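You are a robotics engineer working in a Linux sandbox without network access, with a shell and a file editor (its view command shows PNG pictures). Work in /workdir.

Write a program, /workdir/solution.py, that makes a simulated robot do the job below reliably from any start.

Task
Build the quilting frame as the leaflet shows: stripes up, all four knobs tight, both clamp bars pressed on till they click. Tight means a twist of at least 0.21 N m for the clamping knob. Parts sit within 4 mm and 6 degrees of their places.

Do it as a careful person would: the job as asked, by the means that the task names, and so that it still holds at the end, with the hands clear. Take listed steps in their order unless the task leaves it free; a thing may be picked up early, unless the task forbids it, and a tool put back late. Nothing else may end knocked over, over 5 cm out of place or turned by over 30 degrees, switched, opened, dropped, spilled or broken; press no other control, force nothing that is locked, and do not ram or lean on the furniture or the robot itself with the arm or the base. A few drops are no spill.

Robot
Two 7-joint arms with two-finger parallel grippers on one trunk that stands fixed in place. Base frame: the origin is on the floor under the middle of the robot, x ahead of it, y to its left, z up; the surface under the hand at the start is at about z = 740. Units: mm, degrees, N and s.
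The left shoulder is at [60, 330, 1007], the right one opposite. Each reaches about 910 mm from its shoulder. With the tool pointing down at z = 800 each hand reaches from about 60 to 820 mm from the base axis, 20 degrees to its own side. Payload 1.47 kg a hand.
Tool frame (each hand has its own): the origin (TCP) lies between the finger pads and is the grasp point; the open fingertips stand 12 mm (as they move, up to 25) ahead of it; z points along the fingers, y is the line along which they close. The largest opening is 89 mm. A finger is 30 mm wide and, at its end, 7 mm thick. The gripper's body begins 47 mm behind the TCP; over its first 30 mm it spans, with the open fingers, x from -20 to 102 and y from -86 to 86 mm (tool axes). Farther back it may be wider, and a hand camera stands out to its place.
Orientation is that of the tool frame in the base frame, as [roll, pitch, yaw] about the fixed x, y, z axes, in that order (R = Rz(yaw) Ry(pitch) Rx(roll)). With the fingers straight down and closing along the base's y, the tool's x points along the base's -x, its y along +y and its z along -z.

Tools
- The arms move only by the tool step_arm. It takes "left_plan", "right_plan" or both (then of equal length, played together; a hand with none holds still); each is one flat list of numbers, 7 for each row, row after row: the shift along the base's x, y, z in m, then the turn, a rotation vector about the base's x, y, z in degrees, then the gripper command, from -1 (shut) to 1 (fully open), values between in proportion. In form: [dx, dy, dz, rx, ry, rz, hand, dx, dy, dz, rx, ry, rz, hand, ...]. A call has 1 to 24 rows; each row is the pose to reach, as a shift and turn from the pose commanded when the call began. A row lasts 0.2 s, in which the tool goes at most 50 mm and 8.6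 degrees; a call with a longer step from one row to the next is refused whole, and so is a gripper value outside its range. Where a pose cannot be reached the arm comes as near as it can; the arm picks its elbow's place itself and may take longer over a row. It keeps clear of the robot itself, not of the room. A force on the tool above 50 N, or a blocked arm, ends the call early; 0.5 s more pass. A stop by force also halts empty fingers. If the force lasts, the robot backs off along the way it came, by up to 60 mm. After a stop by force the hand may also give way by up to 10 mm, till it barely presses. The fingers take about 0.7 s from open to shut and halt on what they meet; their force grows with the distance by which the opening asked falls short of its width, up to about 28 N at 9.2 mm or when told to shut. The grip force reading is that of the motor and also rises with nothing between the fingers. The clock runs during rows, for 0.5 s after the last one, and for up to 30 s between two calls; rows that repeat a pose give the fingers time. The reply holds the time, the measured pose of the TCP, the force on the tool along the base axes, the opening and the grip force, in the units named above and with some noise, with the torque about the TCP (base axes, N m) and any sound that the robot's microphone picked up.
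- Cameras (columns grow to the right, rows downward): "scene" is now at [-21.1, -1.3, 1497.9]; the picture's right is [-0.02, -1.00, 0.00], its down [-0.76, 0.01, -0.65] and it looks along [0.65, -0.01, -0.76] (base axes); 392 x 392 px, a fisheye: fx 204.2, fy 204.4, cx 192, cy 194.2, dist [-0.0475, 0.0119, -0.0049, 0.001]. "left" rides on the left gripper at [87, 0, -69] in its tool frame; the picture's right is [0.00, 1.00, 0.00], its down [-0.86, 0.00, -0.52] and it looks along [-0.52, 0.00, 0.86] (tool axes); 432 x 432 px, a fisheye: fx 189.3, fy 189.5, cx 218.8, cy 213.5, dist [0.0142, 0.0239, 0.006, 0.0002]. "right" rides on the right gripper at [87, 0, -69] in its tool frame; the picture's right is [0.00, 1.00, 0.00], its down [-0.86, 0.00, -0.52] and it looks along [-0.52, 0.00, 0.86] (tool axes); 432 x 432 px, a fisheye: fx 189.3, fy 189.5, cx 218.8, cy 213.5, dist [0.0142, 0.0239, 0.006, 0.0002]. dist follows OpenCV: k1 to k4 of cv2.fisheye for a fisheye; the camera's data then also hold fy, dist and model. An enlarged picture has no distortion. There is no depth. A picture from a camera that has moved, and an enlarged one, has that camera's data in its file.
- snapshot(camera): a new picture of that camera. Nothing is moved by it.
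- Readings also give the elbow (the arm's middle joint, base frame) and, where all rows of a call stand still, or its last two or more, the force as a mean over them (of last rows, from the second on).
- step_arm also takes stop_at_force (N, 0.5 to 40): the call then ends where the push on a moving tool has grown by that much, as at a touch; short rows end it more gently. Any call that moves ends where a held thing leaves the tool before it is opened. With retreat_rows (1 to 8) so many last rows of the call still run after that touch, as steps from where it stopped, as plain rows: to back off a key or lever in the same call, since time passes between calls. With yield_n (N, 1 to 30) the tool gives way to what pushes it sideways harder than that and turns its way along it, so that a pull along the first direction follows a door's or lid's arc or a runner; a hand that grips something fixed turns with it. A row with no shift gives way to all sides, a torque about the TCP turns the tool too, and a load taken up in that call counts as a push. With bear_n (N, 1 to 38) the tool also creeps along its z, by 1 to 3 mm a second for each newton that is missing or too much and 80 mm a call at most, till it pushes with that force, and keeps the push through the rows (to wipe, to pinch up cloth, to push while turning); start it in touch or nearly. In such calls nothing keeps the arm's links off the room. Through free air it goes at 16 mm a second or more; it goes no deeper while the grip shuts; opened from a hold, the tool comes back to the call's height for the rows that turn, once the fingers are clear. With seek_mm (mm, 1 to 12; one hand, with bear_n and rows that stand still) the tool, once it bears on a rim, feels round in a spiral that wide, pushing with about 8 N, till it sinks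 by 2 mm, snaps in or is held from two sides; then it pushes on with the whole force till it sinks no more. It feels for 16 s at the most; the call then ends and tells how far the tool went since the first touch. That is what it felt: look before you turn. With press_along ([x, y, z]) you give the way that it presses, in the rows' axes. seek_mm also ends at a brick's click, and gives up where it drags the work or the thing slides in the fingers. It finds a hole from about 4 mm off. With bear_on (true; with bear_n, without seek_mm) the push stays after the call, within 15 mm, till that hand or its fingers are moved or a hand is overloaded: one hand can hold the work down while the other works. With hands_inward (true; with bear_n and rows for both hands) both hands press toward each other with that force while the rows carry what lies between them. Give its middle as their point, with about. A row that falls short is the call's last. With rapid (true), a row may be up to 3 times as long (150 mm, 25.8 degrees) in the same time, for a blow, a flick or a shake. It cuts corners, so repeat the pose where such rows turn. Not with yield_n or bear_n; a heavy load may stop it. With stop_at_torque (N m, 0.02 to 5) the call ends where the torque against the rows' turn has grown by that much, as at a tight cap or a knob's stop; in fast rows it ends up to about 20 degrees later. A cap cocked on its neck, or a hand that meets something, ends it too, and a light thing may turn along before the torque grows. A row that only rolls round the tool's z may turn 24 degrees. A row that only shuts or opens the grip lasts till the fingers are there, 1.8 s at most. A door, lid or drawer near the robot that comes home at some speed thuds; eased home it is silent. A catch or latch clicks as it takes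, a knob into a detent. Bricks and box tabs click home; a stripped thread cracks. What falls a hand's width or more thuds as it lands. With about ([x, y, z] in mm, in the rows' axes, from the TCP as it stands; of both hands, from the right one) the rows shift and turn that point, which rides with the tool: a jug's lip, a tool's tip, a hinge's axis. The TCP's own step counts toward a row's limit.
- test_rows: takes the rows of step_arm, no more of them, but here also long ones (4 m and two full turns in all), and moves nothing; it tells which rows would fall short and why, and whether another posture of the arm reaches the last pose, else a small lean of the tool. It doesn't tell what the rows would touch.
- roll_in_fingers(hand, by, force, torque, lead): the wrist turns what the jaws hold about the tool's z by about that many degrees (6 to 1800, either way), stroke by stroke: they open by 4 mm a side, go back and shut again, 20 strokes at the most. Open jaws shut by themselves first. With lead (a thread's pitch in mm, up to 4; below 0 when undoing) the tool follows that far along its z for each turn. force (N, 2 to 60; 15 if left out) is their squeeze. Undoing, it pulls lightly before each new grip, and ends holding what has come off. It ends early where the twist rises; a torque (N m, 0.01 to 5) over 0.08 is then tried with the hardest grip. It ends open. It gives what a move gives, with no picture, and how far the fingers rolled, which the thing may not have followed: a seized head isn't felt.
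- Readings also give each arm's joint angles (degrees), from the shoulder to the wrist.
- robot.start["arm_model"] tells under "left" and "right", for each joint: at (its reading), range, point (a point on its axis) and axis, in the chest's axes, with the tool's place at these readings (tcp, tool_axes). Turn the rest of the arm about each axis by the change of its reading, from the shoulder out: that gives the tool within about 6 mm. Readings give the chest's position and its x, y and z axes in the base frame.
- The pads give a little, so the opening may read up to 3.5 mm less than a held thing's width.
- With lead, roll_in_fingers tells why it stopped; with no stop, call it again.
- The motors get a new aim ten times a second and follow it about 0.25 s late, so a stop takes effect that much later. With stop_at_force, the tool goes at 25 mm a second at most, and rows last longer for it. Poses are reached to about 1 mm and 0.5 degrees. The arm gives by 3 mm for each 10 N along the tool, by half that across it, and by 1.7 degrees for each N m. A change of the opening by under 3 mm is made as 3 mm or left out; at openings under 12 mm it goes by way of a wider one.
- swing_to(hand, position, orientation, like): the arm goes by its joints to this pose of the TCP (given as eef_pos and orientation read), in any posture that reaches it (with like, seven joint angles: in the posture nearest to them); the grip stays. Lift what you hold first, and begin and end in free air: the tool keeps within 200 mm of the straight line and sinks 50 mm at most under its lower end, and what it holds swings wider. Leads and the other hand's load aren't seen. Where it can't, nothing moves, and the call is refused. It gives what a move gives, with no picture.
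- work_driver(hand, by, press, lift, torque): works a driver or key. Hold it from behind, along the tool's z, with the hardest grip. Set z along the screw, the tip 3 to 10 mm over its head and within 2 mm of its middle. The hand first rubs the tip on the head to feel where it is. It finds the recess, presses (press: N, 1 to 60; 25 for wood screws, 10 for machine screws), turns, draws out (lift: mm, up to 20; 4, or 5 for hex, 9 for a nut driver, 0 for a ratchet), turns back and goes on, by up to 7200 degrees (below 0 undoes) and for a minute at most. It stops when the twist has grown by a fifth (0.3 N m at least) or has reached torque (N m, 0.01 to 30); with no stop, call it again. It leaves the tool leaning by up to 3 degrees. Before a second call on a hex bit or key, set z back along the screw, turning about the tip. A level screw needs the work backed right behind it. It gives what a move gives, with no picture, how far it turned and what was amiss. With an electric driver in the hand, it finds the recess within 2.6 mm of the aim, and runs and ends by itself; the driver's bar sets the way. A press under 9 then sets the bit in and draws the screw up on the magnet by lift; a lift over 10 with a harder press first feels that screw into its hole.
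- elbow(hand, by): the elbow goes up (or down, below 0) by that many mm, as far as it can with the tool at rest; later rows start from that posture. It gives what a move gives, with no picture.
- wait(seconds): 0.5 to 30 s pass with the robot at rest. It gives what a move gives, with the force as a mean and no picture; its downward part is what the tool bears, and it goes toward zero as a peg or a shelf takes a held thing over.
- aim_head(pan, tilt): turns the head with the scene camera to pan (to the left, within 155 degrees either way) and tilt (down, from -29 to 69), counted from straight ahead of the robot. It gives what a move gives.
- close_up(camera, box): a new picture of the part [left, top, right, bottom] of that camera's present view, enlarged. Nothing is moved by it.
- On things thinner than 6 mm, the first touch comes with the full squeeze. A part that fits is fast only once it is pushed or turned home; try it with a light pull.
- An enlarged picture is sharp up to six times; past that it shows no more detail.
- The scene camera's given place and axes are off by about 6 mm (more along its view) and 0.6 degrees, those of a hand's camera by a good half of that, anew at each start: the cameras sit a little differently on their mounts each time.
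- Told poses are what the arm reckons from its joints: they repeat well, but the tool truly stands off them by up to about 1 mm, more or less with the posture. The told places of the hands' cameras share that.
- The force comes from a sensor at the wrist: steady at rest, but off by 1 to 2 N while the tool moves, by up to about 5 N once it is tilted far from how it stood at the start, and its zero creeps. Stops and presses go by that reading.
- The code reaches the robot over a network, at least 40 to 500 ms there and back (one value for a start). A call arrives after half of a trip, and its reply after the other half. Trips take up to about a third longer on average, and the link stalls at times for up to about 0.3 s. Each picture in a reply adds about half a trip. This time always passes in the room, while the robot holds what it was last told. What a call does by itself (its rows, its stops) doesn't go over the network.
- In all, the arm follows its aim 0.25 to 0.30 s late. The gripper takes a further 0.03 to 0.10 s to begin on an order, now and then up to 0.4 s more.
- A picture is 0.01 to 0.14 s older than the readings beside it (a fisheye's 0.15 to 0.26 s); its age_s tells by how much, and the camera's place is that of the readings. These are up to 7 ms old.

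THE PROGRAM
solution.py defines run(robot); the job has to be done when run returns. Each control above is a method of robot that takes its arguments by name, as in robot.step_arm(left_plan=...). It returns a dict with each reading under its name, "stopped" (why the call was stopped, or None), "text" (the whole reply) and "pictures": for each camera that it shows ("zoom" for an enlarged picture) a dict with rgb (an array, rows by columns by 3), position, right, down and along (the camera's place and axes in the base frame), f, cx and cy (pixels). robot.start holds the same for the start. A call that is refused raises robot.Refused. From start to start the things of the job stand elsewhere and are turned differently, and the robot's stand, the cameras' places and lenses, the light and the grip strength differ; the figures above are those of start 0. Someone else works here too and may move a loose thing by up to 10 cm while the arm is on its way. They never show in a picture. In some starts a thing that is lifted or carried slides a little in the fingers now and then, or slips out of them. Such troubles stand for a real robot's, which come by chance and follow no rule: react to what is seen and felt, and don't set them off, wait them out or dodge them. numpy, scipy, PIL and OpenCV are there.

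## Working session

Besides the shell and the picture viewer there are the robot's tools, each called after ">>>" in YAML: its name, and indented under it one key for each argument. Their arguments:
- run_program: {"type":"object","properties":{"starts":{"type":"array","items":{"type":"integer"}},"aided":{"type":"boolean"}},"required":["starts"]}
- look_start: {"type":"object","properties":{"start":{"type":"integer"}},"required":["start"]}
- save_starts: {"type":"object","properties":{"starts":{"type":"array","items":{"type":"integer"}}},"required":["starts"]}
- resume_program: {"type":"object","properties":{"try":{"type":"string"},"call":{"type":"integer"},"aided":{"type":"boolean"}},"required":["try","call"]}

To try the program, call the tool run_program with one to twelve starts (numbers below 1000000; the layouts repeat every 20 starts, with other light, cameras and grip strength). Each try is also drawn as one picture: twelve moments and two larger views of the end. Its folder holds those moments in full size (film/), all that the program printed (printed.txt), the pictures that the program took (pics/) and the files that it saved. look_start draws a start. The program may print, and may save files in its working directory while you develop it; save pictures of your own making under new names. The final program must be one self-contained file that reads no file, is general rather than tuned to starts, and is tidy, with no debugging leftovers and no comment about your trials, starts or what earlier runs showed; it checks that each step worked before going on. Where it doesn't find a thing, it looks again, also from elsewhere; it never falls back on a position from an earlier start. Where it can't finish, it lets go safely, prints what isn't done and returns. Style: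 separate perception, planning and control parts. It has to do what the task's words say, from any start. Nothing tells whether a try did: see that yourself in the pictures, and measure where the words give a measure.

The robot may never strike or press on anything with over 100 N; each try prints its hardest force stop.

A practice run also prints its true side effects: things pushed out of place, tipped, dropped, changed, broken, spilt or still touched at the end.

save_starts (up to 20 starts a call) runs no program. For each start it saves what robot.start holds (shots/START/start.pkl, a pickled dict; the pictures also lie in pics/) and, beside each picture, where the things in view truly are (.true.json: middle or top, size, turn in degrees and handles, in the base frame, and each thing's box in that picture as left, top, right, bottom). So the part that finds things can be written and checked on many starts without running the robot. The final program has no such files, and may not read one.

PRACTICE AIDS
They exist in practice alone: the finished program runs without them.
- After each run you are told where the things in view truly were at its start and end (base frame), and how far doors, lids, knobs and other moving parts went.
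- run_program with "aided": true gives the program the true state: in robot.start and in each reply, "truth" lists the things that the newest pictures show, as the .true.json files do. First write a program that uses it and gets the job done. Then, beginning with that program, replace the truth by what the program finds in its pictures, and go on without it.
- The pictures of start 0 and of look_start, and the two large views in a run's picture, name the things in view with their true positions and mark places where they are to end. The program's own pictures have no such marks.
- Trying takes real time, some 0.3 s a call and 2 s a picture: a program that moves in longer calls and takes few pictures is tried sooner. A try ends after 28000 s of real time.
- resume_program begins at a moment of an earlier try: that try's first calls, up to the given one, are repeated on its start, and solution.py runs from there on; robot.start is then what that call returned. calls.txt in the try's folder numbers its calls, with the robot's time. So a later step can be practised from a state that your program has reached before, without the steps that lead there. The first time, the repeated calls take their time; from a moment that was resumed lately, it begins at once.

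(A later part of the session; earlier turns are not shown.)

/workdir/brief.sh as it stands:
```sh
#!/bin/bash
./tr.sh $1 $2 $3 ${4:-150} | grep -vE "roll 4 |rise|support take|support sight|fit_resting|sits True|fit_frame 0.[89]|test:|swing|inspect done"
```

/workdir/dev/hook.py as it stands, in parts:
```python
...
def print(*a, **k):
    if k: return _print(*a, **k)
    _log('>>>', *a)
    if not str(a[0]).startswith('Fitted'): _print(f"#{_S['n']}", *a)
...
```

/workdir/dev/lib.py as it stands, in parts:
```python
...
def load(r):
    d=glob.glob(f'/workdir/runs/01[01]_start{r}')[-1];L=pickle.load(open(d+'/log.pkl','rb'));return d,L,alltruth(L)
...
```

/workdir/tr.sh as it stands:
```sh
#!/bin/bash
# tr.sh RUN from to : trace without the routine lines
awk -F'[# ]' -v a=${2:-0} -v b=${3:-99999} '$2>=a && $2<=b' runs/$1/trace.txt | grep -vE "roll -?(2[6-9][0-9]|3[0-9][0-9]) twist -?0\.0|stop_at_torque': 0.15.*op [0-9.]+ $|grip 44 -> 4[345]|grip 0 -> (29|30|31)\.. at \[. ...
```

```bash
cd /workdir; cat src/b_perception.py
```

```text
# ======================================================================================
# Perception: fitting the models to pictures
# ======================================================================================

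RANDOM = np.random.default_rng(0)
DIRECTIONS = 8                      # edge directions told apart
LEVELS = 5                          # sizes of the evidence maps, each half of the one before
UNKNOWN = 0.3                       # evidence where the picture shows nothing of the table
MAT_COLOUR = np.array([0, 0.36, 0.26], np.float32)
NUDGES = motion(np.r_[np.zeros((1, 6)), 0.01 * np.eye(6)])
ON_FLAT = np.array([1, 1, 0.02, 0, 0, 1])       # the freedom of a thing that lies flat


def ramp(value, low, high):
    return np.clip((value - low) / (high - low), 0, 1)


def smoothed(rgb):
    return cv2.GaussianBlur(rgb.astype(np.float32), (0, 0), 0.7) + 12


def opposed(rgb):
    """Brightness, warmth (red against blue) and magenta (red and blue against green) of each pixel."""
    red, green, blue = rgb.transpose(2, 0, 1)
    return np.dstack([(red + green + blue) / 3, red - blue, (red + blue) / 2 - green])


def colour_cast(rgb):
    """The camera's colour cast, judged by the mat; None where too little of it is in view."""
    colours = opposed(np.log(smoothed(rgb))).reshape(-1, 3)
    mat = colours[(colours[:, 2] > 0.17) & (colours[:, 1] > 0.1)]
    return (np.median(mat, 0) - MAT_COLOUR) * np.float32([0, 1, 1]) if len(mat) > 0.03 * len(colours) else None


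def paint_maps(colours, hole_pixels):
    """How much each pixel looks like each paint."""
    bright, warm, magenta = colours.transpose(2, 0, 1)
    violet = magenta - 0.7 * warm
    size = int(hole_pixels) | 1
    dent = cv2.morphologyEx(bright, cv2.MORPH_BLACKHAT, np.ones((size, size), np.uint8))
    timber = ramp(warm, 0.08, 0.2) * ramp(magenta, 0.13, 0.06)
    neutral = ramp(abs(magenta), 0.13, 0.07)
    return [timber * ramp(magenta, 0.06, -0.02), timber * ramp(magenta, -0.08, -0.03),
            ramp(magenta, 0.1, 0.18) * ramp(violet, 0.2, 0.1), ramp(magenta, 0.1, 0.2) * ramp(violet, 0.09, 0.2),
            ramp(-magenta - 0.5 * warm, 0.1, 0.3) * ramp(magenta, -0.05, -0.13), neutral * ramp(warm, 0.1, -0.03),
            neutral * ramp(warm, 0.25, 0.12) * ramp(warm, -0.45, -0.3), ramp(dent, 0.12, 0.4)]


def edge_maps(image):
    """How strong an edge runs through each pixel in each direction."""
    dx, dy = (cv2.Sobel(image, cv2.CV_32F, *order, scale=1 / 8) for order in ((1, 0), (0, 1)))
    xx, yy, xy = (dx * dx).sum(2), (dy * dy).sum(2), (dx * dy).sum(2)
    strength = np.sqrt(xx + yy)
    crest = ramp(strength / (cv2.dilate(strength, np.ones((3, 3))) + 1e-6), 0.5, 0.85)
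    strength, across = ramp(strength, 0.012, 0.06) * crest, np.arctan2(2 * xy, xx - yy)
    return [strength * ramp(-np.cos(across - 2 * np.pi * k / DIRECTIONS), 0.55, 0.9) for k in range(DIRECTIONS)]


def blocked(eye, points, solids, margin):
    """Which points lie behind one of the solids, each grown by the margin, as seen from the eye."""
    rays = points - eye
    result = np.zeros(len(points), bool)
    for planes in solids:
        height, rate = planes[:, :3] @ eye + planes[:, 3] - margin, rays @ planes[:, :3].T
        meet = -height / np.where(abs(rate) < 1e-9, 1e-9, rate)
        result |= np.where(rate <= -1e-9, meet, 0).max(1) < np.where(rate > -1e-9, meet, 1).min(1).clip(max=1)
    return result


def camera_pose(picture):
    return pose_from(picture["position"], [picture[name] for name in ("right", "down", "along")])


def fisheye_pixels(picture, rays):
    """Where rays, given in the camera's axes, fall in a fisheye picture."""
    radius = np.maximum(length(rays[..., :2]), 1e-9)
    angle = np.arctan2(radius, rays[..., 2])
    scale = angle * np.polyval(np.r_[picture["dist"][::-1], 1], np.minimum(angle, 1.5) ** 2) / radius
    return rays[..., :2] * scale[..., None] * [picture["f"], picture["fy"]] + [picture["cx"], picture["cy"]]


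class View:
    """A pinhole picture with maps of its edges and paints."""

    def __init__(self, rgb, cast, camera, focal, centre, distance, hand=(), shown=True):
        self.camera, self.eye, self.focal, self.centre = camera, camera[:3, 3], focal, np.array(centre)
        self.hand = list(hand)
        colours, linear = opposed(np.log(smoothed(rgb))) - cast, opposed(smoothed(rgb))
        self.image = linear * np.float32([1, 1, 2]) / cv2.GaussianBlur(linear[..., 0], (0, 0), 12)[..., None]
        self.size = np.array(colours.shape[1::-1])
        coarse = self.rays(np.stack(np.meshgrid(*(np.arange(2, n, 4) for n in self.size)), -1))
        covered = blocked(self.eye, self.eye + 500 * coarse.reshape(-1, 3), self.hand, 1.0).reshape(coarse.shape[:2])
        self.shown = (cv2.resize(covered.astype(np.uint8), tuple(self.size)) == 0) & shown
        maps = np.dstack(edge_maps(self.image) + paint_maps(colours, 30 * focal / distance))
        maps[~self.shown] = UNKNOWN
        maps[[0, -1]] = maps[:, [0, -1]] = UNKNOWN
        self.maps = [(255 * maps).astype(np.uint8)]
        for _ in range(1, LEVELS):
            self.maps.append(cv2.pyrDown(cv2.dilate(self.maps[-1], np.ones((3, 3)))))

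    @classmethod
    def overhead(cls, picture, camera, cast, middle, hand=(), pixels=640, mm=1.4):
        """A fisheye picture redrawn as if it were taken straight down, around a point of the table."""
        eye = camera[:3, 3]
        level, height = placed(turn(X, 180), eye), eye[2] - MAT_TOP
        centre = pixels / 2 - (middle[:2] - eye[:2]) * [1, -1] / mm
        u, v = np.meshgrid(np.arange(pixels) - centre[0], np.arange(pixels) - centre[1])
        source = fisheye_pixels(picture, np.dstack([u, -v, np.full(u.shape, -height / mm)]) @ camera[:3, :3])
        rgb = cv2.remap(picture["rgb"], source.astype(np.float32), None, cv2.INTER_CUBIC)
        side = len(picture["rgb"])
        shown = length(source - side / 2) < 0.48 * side
        return cls(rgb, cast, level, height / mm, centre, height, hand, shown)

    def rays(self, pixels):
        flat = (pixels - self.centre) / self.focal
        return unit(np.concatenate([flat, np.ones_like(flat[..., :1])], -1)) @ self.camera[:3, :3].T

    def project(self, points):
        local = (points - self.eye) @ self.camera[:3, :3]
        return local[..., :2] * (self.focal / np.maximum(local[..., 2:], 1)) + self.centre

    def scale(self, point):
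        """Pixels for each mm at that point."""
        return self.focal / max((point - self.eye) @ self.camera[:3, 2], 30)

    def sees(self, points):
        pixels = self.project(points)
        inside = ((pixels > 3) & (pixels < self.size - 4)).all(-1)
        u, v = np.clip(pixels, 0, self.size - 1).astype(int).T
        return inside & self.shown[v, u]

    def evidence(self, pixels, channel, level):
        maps = self.maps[level]
        cell = np.clip(pixels / 2 ** level + 0.5, 0, np.array(maps.shape[1::-1]) - 1).astype(np.int32)
        return maps[cell[..., 1], cell[..., 0], channel] / np.float32(255)

    def visible(self, shape, pose, others=()):
        """The shape cut down to the samples that this view shows."""
        def exposed(points):
            world = carry(pose, points)
            return self.sees(world) & ~blocked(eye, points, shape.solids, -0.4) & ~blocked(self.eye, world, others, -0.4)

        eye = carry(inverse(pose), self.eye)
        edges = shape.edges[outlined(shape.edges, eye)]
        skin = (unit(eye - shape.skin[:, 0]) * shape.skin[:, 1]).sum(1) > 0.15
        skin[skin] = exposed(shape.skin[skin, 0])
        return Shape(rounded(edges[exposed(edges[:, 0])], eye), shape.skin[skin], shape.paint[skin], shape.solids)


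def outlined(edges, eye):
    """Which edge samples show as a line from the eye (or eyes): outlines, and creases seen squarely."""
    sight = unit(eye[..., None, :] - edges[:, 0])
    first, second = (sight * edges[:, 2]).sum(-1), (sight * edges[:, 3]).sum(-1)
    bend = (edges[:, 2] * edges[:, 3]).sum(1)
    return (first * second < 0) | (np.minimum(first, second) > 0.2) & ((bend < 0.5) | (bend > 0.9999))


def rounded(edges, eye):
    """The edge samples moved to where their rounding shows them from the eye."""
    point, tangent, first, second, inward = edges.transpose(1, 0, 2)
    outward, aside = unit(first + second), unit(np.cross(eye - point, tangent))
    aside *= np.sign((aside * outward).sum(1, keepdims=True))
    crease = ((eye - point) * first).sum(1) * ((eye - point) * second).sum(1) > 0
    point = point + inward + length(inward)[:, None] / np.sqrt(2) * np.where(crease[:, None], outward, aside)
    return np.stack([point, tangent, first, second, 0 * inward], 1)


def pixels_at(view, poses, points):
    return view.project(points @ poses[:, :3, :3].transpose(0, 2, 1) + poses[:, None, :3, 3])


def eyes_at(view, poses):
    return ((view.eye - poses[:, None, :3, 3]) @ poses[:, :3, :3])[:, 0]


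def paint_score(view, shape, poses, level):
    """For each pose, how well the paints in the picture agree with the shape, from 0 to 1."""
    facing = eyes_at(view, poses) @ shape.skin[:, 1].T > (shape.skin[:, 0] * shape.skin[:, 1]).sum(1)
    weight = facing / np.bincount(shape.paint, minlength=len(PAINTS))[shape.paint] ** 0.75
    seen = view.evidence(pixels_at(view, poses, shape.skin[:, 0]), DIRECTIONS + shape.paint, level)
    return ((seen * weight).sum(1) + 0.1 * UNKNOWN) / (weight.sum(1) + 0.1)


def edge_score(view, shape, poses, level, weight):
    """For each pose, how much of the shape's edges the picture shows, from 0 to 1."""
    pixels = pixels_at(view, poses, shape.edges[:, 0])
    tangent = pixels_at(view, poses, shape.edges[:, 0] + shape.edges[:, 1]) - pixels
    direction = np.rint(np.arctan2(tangent[..., 1], tangent[..., 0]) * DIRECTIONS / np.pi).astype(int) % DIRECTIONS
    return ((view.evidence(pixels, direction, level) * weight).sum(1) + 3 * UNKNOWN) / (weight.sum(-1) + 3)


def thinned(shape, edges, each_paint):
    """The shape with at most so many edge samples, and so many skin samples of each paint."""
    def some(indices, count):
        return RANDOM.permutation(indices)[:count]

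    skin = np.concatenate([some(np.flatnonzero(shape.paint == paint), each_paint) for paint in PAINTS])
    return Shape(some(shape.edges, edges), shape.skin[skin], shape.paint[skin], shape.solids)


def climb(views, shape, pose, spread, others=()):
    """A random search, from wide to narrow, for the pose near this one that the views support best."""
    reach = spread[:3].max()
    for index in range(int(np.clip(np.log(reach / 0.4) / np.log(1.3), 3, 16))):
        if index % 3 == 0:
            shown = [thinned(view.visible(shape, pose, others), 110, 16) for view in views]
            moves = [(pixels_at(view, pose @ NUDGES, part.edges[:, 0]) / view.scale(pose[:3, 3])).reshape(7, -1)
                     for view, part in zip(views, shown)]
            slopes = np.concatenate([move[1:] - move[0] for move in moves], 1) / 0.01
            stiffness = slopes @ slopes.T / max(slopes.shape[1], 1)
        scatter = inverse(np.diag(1 / np.maximum(spread, 1e-3) ** 2) + stiffness / reach ** 2)
        steps = RANDOM.normal(size=(190, 6)) @ np.linalg.cholesky(scatter).T
        steps[:41] = np.outer(np.linspace(-4, 4, 41), spread * [1, 0, 0, 0, 0, 0])
        poses, total = pose @ motion(steps), 0
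        for view, part in zip(views, shown):
            level = int(np.clip(np.log2(reach * view.scale(pose[:3, 3]) / 1.2), 0, LEVELS - 1))
            total += 2 * edge_score(view, part, poses, level, np.ones(len(part.edges)))
            total += paint_score(view, part, poses, max(level - 1, 0))
        slide = steps[np.argmax(total[:41] - 1e-3 * abs(np.arange(-20, 21)))]
        step = steps[41 + np.argsort(total[41:])[-6:]].mean(0)
        pose, reach = pose @ motion(slide if abs(slide[0]) > 2 * reach else step), reach / 1.3
    return pose


def find_edges(view, edges, pose, window):
    """For each edge sample the picture's edge within the window: pixel, normal, pixels per mm and strength."""
    points, tangents = carry(pose, edges[:, 0]), edges[:, 1] @ pose[:3, :3].T
    pixels = view.project(points)
    tangent = unit(view.project(points + 0.1 * tangents) - pixels)
    normal = tangent[:, ::-1] * [-1, 1]
    aside = unit(np.cross(view.eye - points, tangents))
    scale = 10 * abs(((view.project(points + 0.1 * aside) - pixels) * normal).sum(1))
    window = np.maximum(window * scale, 1.2)[:, None]
    half = int(min(2 * window.max(), 40)) + 2
    offsets = np.arange(-half, half + 1.0)
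    grid = (pixels[:, None, None] + offsets[:, None, None] * normal[:, None, None]
            + np.array([-1.5, 0, 1.5])[:, None] * tangent[:, None, None]).reshape(len(edges), -1, 2)
    profile = cv2.remap(view.image, grid.astype(np.float32), None, cv2.INTER_LINEAR, borderMode=cv2.BORDER_REPLICATE)
    profile = profile.reshape(len(edges), -1, 3, 3).mean(2)
    slope = length(profile[:, 2:] - profile[:, :-2]) / 2
    before, here, after, offsets = slope[:, :-2], slope[:, 1:-1], slope[:, 2:], offsets[2:-2]
    merit = np.sqrt(np.minimum(here, 0.15)) * (here >= after) * (here > before) * np.exp(-0.5 * (offsets / window) ** 2)
    best = np.arange(len(edges)), merit.argmax(1)
    exact = 0.5 * (before[best] - after[best]) / np.minimum(before[best] - 2 * here[best] + after[best], -1e-6)
    found = pixels + (offsets[best[1]] + np.clip(exact, -0.5, 0.5))[:, None] * normal
    return found, normal, scale, ramp(here[best], 0.012, 0.06) * (merit[best] > 0)


def refine(views, shape, pose, spread, others=(), expected=None):
    """The pose that lays the shape's edges on those of the pictures, held near the expected one by the spread."""
    expected = pose if expected is None else expected
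    for window in (2.0, 1.4, 1.0, 0.7, 0.5):
        shown = [(view, view.visible(shape, pose, others).edges) for view in views]
        matches = [(view, edges[:, 0], find_edges(view, edges, pose, window)) for view, edges in shown if len(edges)]
        for _ in range(3):
            matrix = np.diag(1 / np.maximum(spread, 1e-3) ** 2)
            pull = -matrix @ step_of(inverse(expected) @ pose)
            for view, points, (found, normal, scale, strength) in matches:
                misses = ((pixels_at(view, pose @ NUDGES, points) - found) * normal).sum(-1) / scale
                slopes, noise = (misses[1:] - misses[0]) / 0.01, np.hypot(0.6, 1.0 / scale)
                weight = strength / noise ** 2 / (1 + (misses[0] / np.maximum(0.5 * window, 0.5 / scale)) ** 2)
                matrix += slopes * weight @ slopes.T
                pull -= slopes * weight @ misses[0]
            pose = pose @ motion(np.linalg.solve(matrix, pull))
    return pose


def edge_hits(view, edges, pose):
    """For each edge sample, how well the picture shows an edge just there, from 0 to 1."""
    found, _, scale, strength = find_edges(view, edges, pose, 0.5)
    miss = length(found - view.project(carry(pose, edges[:, 0])))
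    return np.sqrt(strength) * ramp(miss / np.maximum(0.5 * scale, 0.8), 2, 1)


def support(views, shape, pose, others=()):
    """How well the views bear a pose out, from 0 to 1, and the weight of the evidence for it."""
    hits, paints = [np.zeros(0)], []
    for view in views:
        part = view.visible(shape, pose, others)
        if len(part.edges):
            hits.append(edge_hits(view, part.edges, pose))
            paints.append(paint_score(view, part, pose[None], 0)[0])
    hits = np.concatenate(hits)
    if len(hits) < 15:
        return 0.0, -np.inf
    paint = np.mean(paints)
    return float(hits.mean() * ramp(paint, 0.1, 0.65)), float((hits - 0.5).sum() + len(hits) * (paint - 0.8) / 2)


def best_fit(views, shape, starts, spread, others=()):
    """The best pose found from any of the starts, and its support."""
    fits = []
    for start in starts:
        pose = refine(views, shape, climb(views, shape, start, spread, others), spread, others)
        fits.append((pose, *support(views, shape, pose, others)))
    return max(fits, key=lambda fit: fit[2])[:2]


def spreads(mm, degrees):
    return np.repeat([mm, degrees], 3).astype(float)


def lying(kind, lay, yaw, floor):
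    """The pose of a thing that lies in that way on a floor, over the origin."""
    pose = turn(Z, yaw) @ turn(Y, lay[1]) @ turn(X, lay[0])
    return placed(pose, [0, 0, floor - carry(pose, kind.shape.points)[:, 2].min()])


def sweep(view, kind, lay, floor, spots, others):
    """The best few poses of a thing that lies in one way, out of all headings and spots."""
    def rough_score(part, poses, weight):
        return edge_score(view, part, poses, level, weight) * paint_score(view, part, poses, level - 1)

    pose, shape = lying(kind, lay, 0, floor), kind.shape
    above = carry(inverse(pose), [0, 0, 1e6])
    edges, skin = (~blocked(above, part[:, 0], shape.solids, -0.4) for part in (shape.edges, shape.skin))
    shape = Shape(shape.edges[edges], shape.skin[skin], shape.paint[skin], shape.solids)
    few, many = thinned(shape, 0, 10), thinned(shape, 160, 24)
    few.edges = RANDOM.permutation(shape.edges[outlined(shape.edges, above)])[:24]
    radius = length(carry(placed(pose, 0), shape.points)[:, :2]).max()
    level = 2 if radius < 200 else 3
    spots = np.c_[spots, np.full(len(spots), pose[2, 3])]
    spots = spots[view.sees(spots)]
    paints = set(shape.paint) - {DARK}
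    spots = spots[np.max([view.evidence(view.project(spots), DIRECTIONS + paint, 2) for paint in paints], 0) > 0.5]
    spots = spots[~blocked(view.eye, spots + 8 * Z, others, -3)]
    trials = []
    for yaw in np.arange(0, (360 if any(lay) else kind.symmetry) + 1e-3, min(np.degrees(2.5 * 2 ** level / radius), 30)):
        poses = placed(np.tile(turn(Z, yaw) @ pose, (len(spots), 1, 1)), spots)
        trials.append(poses[np.argsort(rough_score(few, poses, np.ones(len(few.edges))))[-80:]])
    poses = np.concatenate(trials)
    scores = np.concatenate([rough_score(many, chunk, outlined(many.edges, eyes_at(view, chunk)))
                             for chunk in np.array_split(poses, 6)])
    best = []
    for index in np.argsort(-scores)[:600]:
        if all(length(poses[index, :3, 3] - other[:3, 3]) > 14 for other, _ in best):
            best.append((poses[index], scores[index]))
    return best


def search(views, kind, spots, floors, lays, known):
    """Things of one kind that wide views show at these spots, apart from known things; the likeliest first."""
    others, shape, found = solids_of(known), kind.shape, []
    spread = spreads(5, 10) * ([1, 1, 0.3, 0.4, 0.4, 1] if kind in PARTS else ON_FLAT)
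    for view in views:
        starts = [start for lay in lays for floor in floors for start in sweep(view, kind, lay, floor, spots, others)]
        for start, _ in sorted(starts, key=lambda start: -start[1])[:2 * kind.count + 2 * len(lays)]:
            pose, score = best_fit([view], shape, [start], spread, others)
            if carry(pose, shape.points)[:, 2].min() > TABLE_TOP - 7:
                found.append(Thing(kind, pose, score * trust(view, shape, pose, others)))
    found = distinct(found, known)[:2 * kind.count + 2]
    for thing in found:
        weights = np.array([trust(view, shape, thing.pose, others) ** 4 for view in views])
        scores = [best_fit([view], shape, [thing.pose], spread * 0.6, others)[1] if weight > 0.05 else 0
                  for view, weight in zip(views, weights)]
        thing.score = (thing.score + weights @ scores) / (1 + weights.sum())
    return distinct(found, known)


def trust(view, shape, pose, others):
    """How good a look a view gives at a thing: whole and from above is best."""
    points = carry(pose, shape.edges[outlined(shape.edges, carry(inverse(pose), view.eye)), 0])
    shown = np.mean(view.sees(points) & ~blocked(view.eye, points, others, -1))
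    return ramp(shown, 0.1, 0.9) * ramp(angle_between(view.eye - pose[:3, 3], Z), 100, 35)


def distinct(things, known):
    kept = []
    for thing in sorted(things, key=lambda thing: -thing.score):
        if not any(overlap(thing, other) for other in kept + list(known)):
            kept.append(thing)
    return kept


def solids_of(things):
    return [planes for thing in things for planes in thing.shape.solids]


def overlap(first, second):
    """Whether two things would take up much the same room."""
    points = first.shape.points
    inside = np.min([depth(planes, points) for planes in second.shape.solids], 0)
    return np.mean(inside < 5) > 0.3 if first.kind is second.kind else np.mean(inside < -3) > 0.08


def find_mat(views):
    """The mat, from the rectangle around the maroon that overhead views show."""
    points = []
    for view in views:
        maroon = cv2.erode(view.maps[0][..., DIRECTIONS + MAROON], np.ones((7, 7))) > 200
        rays = view.rays(np.argwhere(maroon)[::5, ::-1])
        steep = rays[:, 2] < -0.55
        points.append((view.eye + rays[steep] * ((MAT_TOP - view.eye[2]) / rays[steep, 2:]))[:, :2])
    points = np.concatenate(points).astype(np.float32)
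    if len(points) < 1000:
        return None
    middle, size, angle = cv2.minAreaRect(points)
    yaw = wrap(2 * (angle + 90 * (size[0] > size[1]))) / 2
    return Thing(MAT, shift(*middle, MAT_TOP) @ turn(Z, yaw), 1.0)


def find_leaflet(views, mat, known):
    """The leaflet, which stands somewhere behind the mat."""
    starts = [mat.pose @ shift(x, y, TABLE_TOP - MAT_TOP) for x in (190, 230) for y in range(-160, 161, 80)]
    return Thing(LEAFLET, *best_fit(views, LEAFLET.shape, starts, np.array([20, 35, 0, 0, 0, 5]), solids_of(known)))


def attitudes(kind):
    """Turns of a part after which it may look much the same from afar."""
    if kind is KNOB:
        return [turn(Z, yaw) @ turn(X, roll) for roll, count in ((0, 1), (55, 5), (110, 6), (180, 1))
                for yaw in np.arange(count) * 360 / count]
    if kind is LEG:
        return [turn(Z, yaw) for yaw in (0, 30, 60)]
    return [turn(X, roll) for roll in {BAR: range(0, 360, 45), LONG_RAIL: (0, 180)}.get(kind, (0,))]


def peg_evidence(views, pose, others):
    """How much speaks for a clamp bar's pegs being where this pose puts them; zero where they are hidden."""
    total = 0.0
    for view in views:
        pegs = view.visible(Shape(BAR_PEGS.edges, BAR_PEGS.skin, BAR_PEGS.paint, BAR.shape.solids), pose, others)
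        if len(pegs.edges):
            total += (edge_hits(view, pegs.edges, pose) + paint_score(view, pegs, pose[None], 0) - 0.4).sum()
    return total


def pin_down(views, thing, mm, others=()):
    """The thing's pose from close views, when it is known to within about so many mm."""
    shape, starts = thing.kind.shape, [thing.pose @ attitude for attitude in attitudes(thing.kind)]
    pose, _ = best_fit(views, shape, starts * (1 + (len(starts) < 3)), spreads(mm, 15), others)
    if thing.kind is BAR:
        pose = max(pose, pose @ turn(X, 180), key=lambda pose: peg_evidence(views, pose, others))
    return Thing(thing.kind, *best_fit(views, shape, [pose, pose], spreads(2.5, 6), others))


def calibrate(views, base):
    """The correction to a hand camera's told pose that makes its views of the base agree, and the base."""
    corners = np.array([[x, y, 11] for x in (-72, 72) for y in (-115, 115)], float)
    seen = []
    for view in views:
        pose, score = best_fit([view], BASE.shape, [base.pose] * 4, np.array([8, 8, 8, 0.5, 0.5, 1.5]))
        if score > 0.72:
            seen.append((view.camera, carry(inverse(view.camera) @ pose, corners)))

    def base_pose(values):
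        return base.pose @ motion([values[6], values[7], 0, 0, 0, values[8]])

    def misses(values):
        wanted = carry(base_pose(values), corners)
        errors = [carry(camera @ motion(values[:6]), points) - wanted for camera, points in seen]
        return np.r_[np.ravel(errors) / 0.5, values[:6] / spreads(4, 0.4)]

    if len(seen) < 3:
        return None
    fit = least_squares(misses, np.zeros(9), loss="soft_l1")
    return (motion(fit.x[:6]), base_pose(fit.x)) if abs(fit.fun).mean() < 1.5 else None


def tiles(pixels, pad, side, widest):
    """One or two square boxes of a picture that cover these pixels."""
    longer = pixels[:, np.ptp(pixels, axis=0).argmax()]
    first = longer <= (longer.min() + longer.max()) / 2
    for group in [pixels[first], pixels[~first]] if np.ptp(longer) > widest else [pixels]:
        half = np.clip(np.ptp(group, axis=0).max() / 2 + pad, 36, 130)
        middle = np.clip((group.min(0) + group.max(0)) / 2, half, side - 1 - half)
        yield [int(value) for value in (*(middle - half), *(middle + half))]


def levelled(pose):
    return placed(turn_onto(pose[:3, 2], Z) @ pose, pose[:3, 3])


def displacement(shape, first, second):
    """How far the farthest point of a shape moves from one pose to another."""
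    return length(carry(first, shape.points) - carry(second, shape.points)).max()


def fit_resting(views, thing, others):
    """The exact pose of a loose part; one that is nearly level on the mat or the table is taken to be so."""
    shape = thing.kind.shape
    pose = refine(views, shape, thing.pose, spreads(1.5, 2), others)
    if thing.kind.two_sided and pose[2, 2] < 0:
        pose = pose @ turn(X, 180)
    level = levelled(pose)
    bottom = carry(level, shape.points)[:, 2].min()
    for floor in (MAT_TOP, TABLE_TOP):
        if displacement(shape, pose, level) < 2.5 and abs(bottom - floor) < 3.5:
            return refine(views, shape, shift(0, 0, floor - bottom) @ level, np.array([2, 2, 0.2, 0.1, 0.1, 3]), others)
    return pose


def fit_held(views, tool, load, others):
    """The pose in the tool frame of a part in the fingers, which may have slid or turned, and its support."""
    pads = shift(0, 0, 18)
    shape, start = load.kind.shape.at(inverse(pads) @ load.pose), tool @ pads
    pose = refine(views, shape, start, np.array([1.5, 1.0, 0.3, 1.0, 2.0, 1.0]), others)
    score, evidence = support(views, shape, pose, others)
    rolls = (0, 0, 0, -25, 25, -50, 50) if load.kind is BAR else (0, 0)
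    wide = np.array([3, 1, 3, 8, 8, 2]) * [1 + 3 * (load.kind.symmetry == 180), 1, 1, 1, 1, 1]
    other, other_score = best_fit(views, shape, [start @ turn(X, roll) for roll in rolls], wide, others)
    if support(views, shape, other, others)[1] > evidence + 8:
        pose, score = other, other_score
    return inverse(tool) @ pose @ inverse(pads) @ load.pose, score


def fit_frame(views, shape, pose, mm, others):
    """The pose of something that stands level at a known height, and its support."""
    found, score = best_fit(views, shape, [pose] * 2, spreads(mm, mm / 3) * ON_FLAT, others)
    return placed(levelled(found), [*found[:2, 3], pose[2, 3]]), score
```

```bash
cd /workdir; ls runs | tail -14; ls runs/019_start13 runs/019_start13/film; cat dev/mock.py; cat dev/replay.py; cat dev/ed.py
```

```text
017_start5
018_start19
019_start1
019_start10
019_start11
019_start12
019_start13
019_start15
019_start16
019_start19
019_start2
019_start5
019_start6
019_start8
runs/019_start13:
calls.txt
film
film.png
pics
printed.txt
replies.pkl
solution.py
trace.txt

runs/019_start13/film:
00_0s.png
01_39s.png
02_79s.png
03_142s.png
04_201s.png
05_285s.png
06_357s.png
07_493s.png
08_682s.png
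09_847s.png
10_993s.png
11_1158s.png
"""Kinematics-only dry run of the job on made-up layouts."""
from lib import *
import lib, multiprocessing as mp, traceback, builtins
START = pickle.load(open('/workdir/shots/13/start.pkl', 'rb'))
class Fake:
    class Refused(Exception): pass
    def __init__(s, n):
        s.start = pickle.load(open(f'/workdir/shots/{n % 20}/start.pkl', 'rb')); st = s.start
        s.L = {d: Linkage(st['arm_model'][d], pose_from(st['chest position'], st['chest axes'])) for d in SIDES}
        s.F = {d: Linkage(st['arm_model'][d], pose_from(st['chest position'], st['chest axes'])) for d in SIDES}
        for d in SIDES: s.F[d].limits = np.array(st['arm_model'][d]['range'])
        s.q = {d: np.array(st[d + '_joint angles']) for d in SIDES}; s.op = {d: 89 for d in SIDES}; s.width = 20; s.log = []; s.elbow = 0; s.swings = 0; s.calls = 0
        s.start.update(s.rep())
    def rep(s):
        r = {'stopped': None, 'text': 'every row is in reach snap'}
        for d in SIDES:
            T = s.L[d].chain(s.q[d])[0]
            r.update({d + '_eef_pos': T[:3, 3], d + '_orientation': Rotation.from_matrix(T[:3, :3]).as_euler('xyz', degrees=True), d + '_joint angles': s.q[d], d + '_opening': s.op[d], d + '_ft_force': [0, 0, 0], d + '_wrist_torque': -T[:3, 2] * getattr(s, 'tw', 0)})
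        return r
    def test_rows(s, **k): return {'text': 'every row is in reach'}
    def wait(s, **k): return s.rep()
    def step_arm(s, **k):
        d = 'left' if 'left_plan' in k else 'right'; rows = np.array(k[d + '_plan']).reshape(-1, 7); T = s.L[d].chain(s.q[d])[0]; s.calls += 1
        path = [placed(motion(np.r_[0, 0, 0, r[3:6]]) @ T, T[:3, 3] + 1000 * r[:3]) for r in rows]
        if k.get('stop_at_torque', 1) < 0.16: path = path[:len(path) // 2]
        for p in path:
            q = s.F[d].track(s.q[d], [p], -2000)
            if q is None: s.log.append(f'SHORT[{[f.name for f in traceback.extract_stack()[-5:-2]]} {s.q[d].round()}]'); break
            s.q[d] = q
            if d == 'right' and s.swings > 1: s.elbow = min(s.elbow, s.L[d].chain(q)[1][3, 1])
        o = (rows[-1, 6] + 1) * 44.5; s.op[d] = o if o > 1 else s.width
        r = s.rep(); s.tw = 0.5 if 'stop_at_torque' in k and k['stop_at_torque'] < 0.16 else getattr(s, 'tw', 0) * (o < 1)
        if s.tw and 'stop_at_torque' in k: r['stopped'] = 'torque'
        if 'stop_at_force' in k and traceback.extract_stack()[-4].name in ('press_down', 'drag'): r['stopped'] = 'force'
        return r
    def swing_to(s, hand, position, orientation, like):
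        G = shift(*position); G[:3, :3] = Rotation.from_euler('xyz', orientation, degrees=True).as_matrix()
        s.q[hand] = s.F[hand].track(np.array(like), straight(s.L[hand].chain(np.array(like))[0], G) + [G], -2000); s.swings += 1
        return s.rep()
def layout(n):
    g = np.random.default_rng(n); B = shift(g.uniform(410, 575), g.uniform(-180, 32), 759) @ turn(Z, g.uniform(-3, 3))
    sc = Scene(Thing(BASE, B)); sc.mat = Thing(MAT, B @ shift(-45, 0, -11)); sc.props = [Thing(LEAFLET, B @ shift(165, g.uniform(-100, 100), -19))]
    def put(kind, x, y, yaw=0, lay=(0, 0), floor=748):
        p = carry(B, [x, y, 0]); return Thing(kind, shift(p[0], p[1], 0) @ lying(kind, lay, heading(B[:3, 0]) + yaw, floor), 1)
    def free(t, m=6):
        return not any(min(depth(pl, t.shape.points).min() for pl in o.shape.solids) < m for o in sc.things()) and t.position[0] > B[0, 3] - 218 and abs(t.position[1] - B[1, 3]) < 460 and t.shape.points[:, 0].max() < B[0, 3] + 150
    for s in (1, -1):
        sc.loose += [put(LEG, -15, 190 * s), put(LEG, 60, 190 * s), put(SHORT_RAIL, -5, 250 * s), put(LONG_RAIL, -45, 310 * s)]
        sc.props.append(put(REST, -25, 375 * s))
    def scatter(make):
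        for _ in range(300):
            t = make()
            if free(t): sc.loose.append(t); return
        raise SystemExit('no room')
    for k in range(4): scatter(lambda: put(KNOB, g.uniform(-215, -110), g.uniform(-240, 240), g.uniform(0, 360), (0, g.choice([0, 0, 0, 0, 0, 48, 90]))))
    for s in (1, -1):
        if g.random() < 0.45: sc.loose.append(put(BAR, -25, 375 * s, floor=754))
        else: scatter(lambda: put(BAR, g.uniform(-100, 60), s * g.uniform(380, 450), g.uniform(-30, 30), (g.choice([39, -39, 90, -90, 180]), 0)))
    for _ in range(2):
        t = sc.loose[g.integers(12)]; sc.loose.remove(t)
        for _ in range(40):
            u = Thing(t.kind, placed(turn(Z, g.uniform(-30, 30)) @ t.pose, t.position + [*g.uniform(-70, 70, 2), 0]), 1)
            if free(u): t = u; break
        sc.loose.append(t)
    return sc
def settle(part):
    t = tilt(part.pose); rests = {BAR: (0, 90, 180) if part.position[2] > 830 else (39, 90, 180), KNOB: (0, 48, 90, 180)}.get(part.kind, (0, 90, 180))
    lim = {BAR: (30, 121) if part.position[2] > 830 else (59, 121), KNOB: (25, 75, 112)}.get(part.kind, (65, 115))
    goal = rests[int(np.searchsorted(lim, t))]; floor = part.shape.points[:, 2].min() - 1.5
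    axis = np.cross(Z, part.pose[:3, 2]) if t > 0.5 else part.pose[:3, 0]
    part.pose = placed(turn(axis, goal - t) @ part.pose, part.position); part.pose = raised(part.pose, floor - part.shape.points[:, 2].min())
def one(n):
    robot = Fake(n); out = []; G = vars(lib)
    G['print'] = lambda *a: out.append('!' + str(a[0]))
    G['pin_down'] = lambda v, t, *a: Thing(t.kind, t.pose, 1); G['fit_resting'] = lambda v, t, o: t.pose; G['support'] = lambda *a: (1, 1); G['refine'] = lambda v, s, p, *a: p
    G['fit_held'] = lambda v, t, l, o: (l.pose, 1); G['fit_frame'] = lambda v, s, p, *a: (p, 1); G['best_fit'] = lambda v, s, st, *a: (st[0], 1)
    G['calibrate'] = lambda close, base: (np.eye(4), base.pose) if len(close) >= 3 else None
    class J(Job):
        def survey(j):
            j.scene = layout(n); j.m = j.scene.mat.position[1]
            for side in SIDES: j.use(side); j.calibrate_camera()
        def take(j, part, slot, v):
            out.append(part.kind.name[:2] + j.arm.side[0] + (f'{tilt(part.pose):.0f}' if tilt(part.pose) > 3 else '')); j.cur = part; super().take(part, slot, v)
        def drag(j, p): out.append('DRAG' + p.kind.name + str((inverse(j.scene.base.pose) @ p.pose)[:2, 3].round())); super().drag(p)
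        def set_down(j, r):
            p = super().set_down(r); out.append(f'v{tilt(p.pose):.0f}' + 'T' * int(p.position[2] > 830)); settle(p); return p
        def withdraw(j, *a):
            if traceback.extract_stack(limit=2)[0].name == 'way': out.append('~')
            super().withdraw(*a)
    Arm.close_ups = lambda a, *x, **k: [0]; Arm.snapshot = lambda a: 0; Arm.overhead = lambda a, p: 0
    job = J(robot); grip = Arm.grip
    def g(a, o):
        f = sys._getframe(1); robot.width = f.f_locals['grasp'].width if f.f_code.co_name == 'take' else 30; grip(a, o)
    Arm.grip = g; t0 = time.time()
    try: ok = job.build(); job.finish()
    except Exception: ok = traceback.format_exc()[-300:]
    Arm.grip = grip
    return f"{n} {ok} base {job.scene.base.position[:2].round()} elbow room {robot.elbow - job.m + 600:.0f} swings {robot.swings} {time.time() - t0:.0f}s: " + ' '.join(o for o in out if len(o) != 3 or o[0] == 'v')[:420] + ' ' + ' '.join(robot.log)[:300]
if __name__ == '__main__':
    a = [int(x) for x in sys.argv[1:]]
    with mp.Pool(2) as p:
        for l in p.imap(one, range(*a) if len(a) == 2 and a[1] > a[0] else a): builtins.print(l, flush=True)
from lib import *
import re, os
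from PIL import Image
class Run:
    def __init__(s, name):
        s.d = f'/workdir/runs/{name}'; s.R = pickle.load(open(s.d + '/replies.pkl', 'rb')); s.T = open(s.d + '/trace.txt').read().split('\n')
        files = sorted(glob.glob(s.d + '/pics/*_zoom.png'), key=lambda f: int(os.path.basename(f).split('_')[0]))
        calls = [i for i, (n, kw, r) in enumerate(s.R) if n == 'close_up' and isinstance(r, dict)]
        assert len(files) == len(calls), (len(files), len(calls))
        s.file = dict(zip(calls, files)); s.corr = {}
        for l in s.T:
            m = re.match(r'#(\d+) t\d+ calibrate \[(.*)\]', l)
            if m:
                i = max(c for c in calls if c <= int(m[1])); s.corr[s.R[i][1]['camera']] = motion(np.array(m[2].split(), float))
        s.cast = {c: colour_cast(np.array(Image.open(f'{s.d}/pics/000_{c}.png').convert('RGB'))) for c in SIDES}
    def state(s, i):
        while not (isinstance(s.R[i][2], dict) and 'left_eef_pos' in s.R[i][2]): i -= 1
        return s.R[i][2]
    def tool(s, i, side):
        r = s.state(i); T = shift(*r[side + '_eef_pos']); T[:3, :3] = Rotation.from_euler('xyz', r[side + '_orientation'], degrees=True).as_matrix(); return T
    def view(s, i):
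        n, kw, r = s.R[i]; side = kw['camera']; p = r['pictures']['zoom']; rgb = np.array(Image.open(s.file[i]).convert('RGB'))
        hand = hand_shape(round(s.state(i)[side + '_opening'])).at(s.tool(i, side)).solids[:8]
        return View(rgb, 0 if s.cast[side] is None else s.cast[side], camera_pose(p) @ s.corr.get(side, np.eye(4)), p['f'], (p['cx'], p['cy']), 200, hand)
    def lines(s, pat):
        return [(int(l[1:].split()[0]), l) for l in s.T if l.startswith('#') and re.search(pat, l)]
    def truth(s, i):
        while not (isinstance(s.R[i][2], dict) and s.R[i][2].get('truth')): i -= 1
        return s.R[i][2]['truth']
    def examine_views(s, i):
        """close-ups of the last two stops before call i"""
        out, stops = [], 0
        while stops < 2:
            while s.R[i][0] != 'close_up': i -= 1
            while s.R[i][0] == 'close_up': out.append(i); i -= 1
            stops += 1
        return [s.view(j) for j in sorted(out)]
def sub(path, old, new):
    s=open(path).read()
    assert s.count(old)==1, (s.count(old), path, old[:60])
    open(path,'w').write(s.replace(old,new))
def between(path, a, b, new):
    s=open(path).read(); assert s.count(a)==1,(s.count(a),a); i=s.index(a); j=s.index(b,i)
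    open(path,'w').write(s[:i]+new+s[j:])
A,B,C,D=('/workdir/src/'+n for n in ('a_geometry.py','b_perception.py','c_planning.py','d_control.py'))
H='/workdir/dev/hook.py'
```

```bash
cd /workdir; cat runs/019_start13/printed.txt | head -30; ./brief.sh 019_start13 380 520 200 | head -70; python3 - <<E
import pickle
R=pickle.load(open('runs/019_start13/replies.pkl','rb'))
for t in R[0][2]['truth']: print(t['name'],t['centre'],t.get('tilt'),t.get('turn'))
E
```

```text
#429 Setback: the hand can't get above a knob.
#445 Setback: the right hand can't get at a knob.
#628 Setback: the hand can't get above a knob.
#644 Setback: the right hand can't get at a knob.
#656 Setback: the hand can't get above a knob.
#672 Setback: the right hand can't get at a knob.
#685 Setback: the hand can't get above a knob.
#705 Setback: the right hand can't get at a knob.
#718 Setback: the hand can't get above a knob.
#735 Setback: the right hand can't get at a knob.
#746 Setback: the hand can't get above a knob.
#766 Setback: the right hand can't get at a knob.
#773 Not done: 1 x knob, 2 x clamp bar
#382 t455 weigh -0.00 
#383 t457 feel4 [345.1, -49.3, 890.8] F [0.0, -0.3, 0.4] T [-0.08, -0.02, 0.0] op 30.0 STOP8 FORCE
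#384 t457 fit_held 0.97 moved [-0.3 0.3 -0. ] [ 0.1 -0.2 -0. ] knob at [349.7 -47.5 869.2] tilt 0.2 err [0.7 1.5 0.2] tt 0 
#385 t463 tq0.2 [355.1, -46.2, 890.5] F [-0.4, -2.3, 1.0] T [-0.43, -0.09, 0.05] op 30.0 
#386 t466 tq0.2 [348.9, -51.5, 889.8] F [-0.9, 0.3, -0.1] T [-0.14, 0.06, 0.02] op 30.0 
#386 t466 insert True (0, 0) 
#387 t467 grip 48 -> 48.0 at [348.9 -51.5 889.8] lean 4 j7 151.4 
#416 t531 tq0.15 [348.6, -46.3, 883.2] F [-0.5, -0.8, 0.1] T [0.01, 0.05, -0.1] op 30.4 STOP16 the torque grew by the amount asked
#416 t531 roll 319 twist -0.10 j7 113.5 
#426 t539 confirm >>> Fitted knob 
#426 t539 next_task ===== left knob [ 213.5 -273.5 751.6] -> [ -72. -115.] 
#429 t547 withdraw park 
#429 t547 >>> Setback: the hand can't get above a knob.
#430 t549 withdraw way 
#435 t556 fit_frame 0.78 moved [-0.3 -3. -0.5] base at [ 424. -162.6 759. ] tilt 0.0 err [ 1. -0.6 -0. ] tt 0 
#435 t556 next_task ===== right knob [ 213.5 -273.5 751.6] -> [ -72. -115.] 
#439 t565 withdraw park 
#445 t570 pin_down 0.90 knob at [ 211.2 -273.4 754.1] tilt 49.7 err [-2.8 0.6 1.1] tt 48 
#445 t570 >>> Setback: the right hand can't get at a knob.
#446 t580 feel3 [284.3, -196.1, 788.8] F [-0.1, 0.1, 0.2] T [-0.03, -0.02, 0.01] op 0.0 STOP21 FORCE
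#447 t581 grip 12.0 -> 11.6 at [ 284.4 -195.8 789.9] lean 0 j7 8.5 
#453 t590 next_task ===== left knob [ 266.1 -134.4 756.9] -> [ 72. 115.] 
#457 t599 withdraw park 
#458 t601 withdraw way 
#464 t609 pin_down 0.94 knob at [ 266.3 -131. 757.1] tilt 1.2 err [ 0.3 -0. 1.1] tt 0 
#469 t618 feel4 [266.6, -131.6, 778.8] F [-0.2, 0.5, 0.3] T [-0.08, -0.02, 0.0] op 46.8 
#470 t619 grip 0 -> 30.4 at [ 266.6 -131.7 778.9] lean 0 j7 -100.2 
#472 t621 fit_held 0.96 moved [-1.1 0.1 -0.1] [-0. -0.2 0. ] knob at [ 267.4 -131.4 787.1] tilt 0.2 err [1.4 0.6 0.1] tt 0 
#477 t630 withdraw way 
#478 t630 choose_release cost 0 lean 0 slot True at [493.2 -44.1 883.7] open 48 
#482 t635 fit_held 0.96 moved [-0.2 0.3 -0. ] [ 0. -0.1 -0. ] knob at [444.7 -54.9 893.3] tilt 0.2 err [ 0.7 -0.9 0.3] tt 0 
#485 t640 weigh -0.20 
#486 t642 feel4 [493.3, -46.9, 891.4] F [0.0, 0.4, 0.7] T [-0.09, -0.01, -0.01] op 30.4 STOP8 FORCE
#487 t642 fit_held 0.94 moved [-0.2 0.2 -0. ] [ 0.1 -0.4 -0. ] knob at [494.2 -47.9 869.3] tilt 0.5 err [ 1.2 -1.9 0.3] tt 0 
#488 t648 tq0.2 [494.0, -47.4, 890.8] F [-1.2, 0.9, 0.8] T [-0.04, 0.2, 0.01] op 30.4 
#489 t651 tq0.2 [493.1, -46.7, 890.6] F [0.1, 2.0, 0.4] T [0.13, -0.04, 0.03] op 30.0 
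#489 t651 insert True (0, 0) 
#490 t652 grip 48 -> 48.4 at [493. -46.8 890.6] lean 1 j7 -137.7 
frame base [423.0, -163.0, 759.0] 0 None
frame leg [480.0, 28.0, 802.0] 0 None
frame leg [486.0, -352.0, 802.0] 0 None
frame leg [405.0, 27.0, 802.0] 0 None
frame leg [411.0, -353.0, 802.0] 0 None
short rail [456.0, 95.0, 754.0] 0 None
striped long rail [262.0, 183.0, 754.0] 0 None
short rail [315.0, -415.0, 754.0] 0 None
striped long rail [383.0, -473.0, 754.0] 0 None
clamping knob [299.0, -208.0, 756.0] 0 None
clamping knob [211.0, -21.0, 753.0] 48 None
clamping knob [214.0, -274.0, 753.0] 48 None
clamping knob [266.0, -131.0, 756.0] 0 None
clamp bar [500.0, 225.0, 758.0] 9 None
clamp bar [478.0, -577.0, 754.0] 5 None
bar rest [392.0, 212.0, 755.0] 0 None
```

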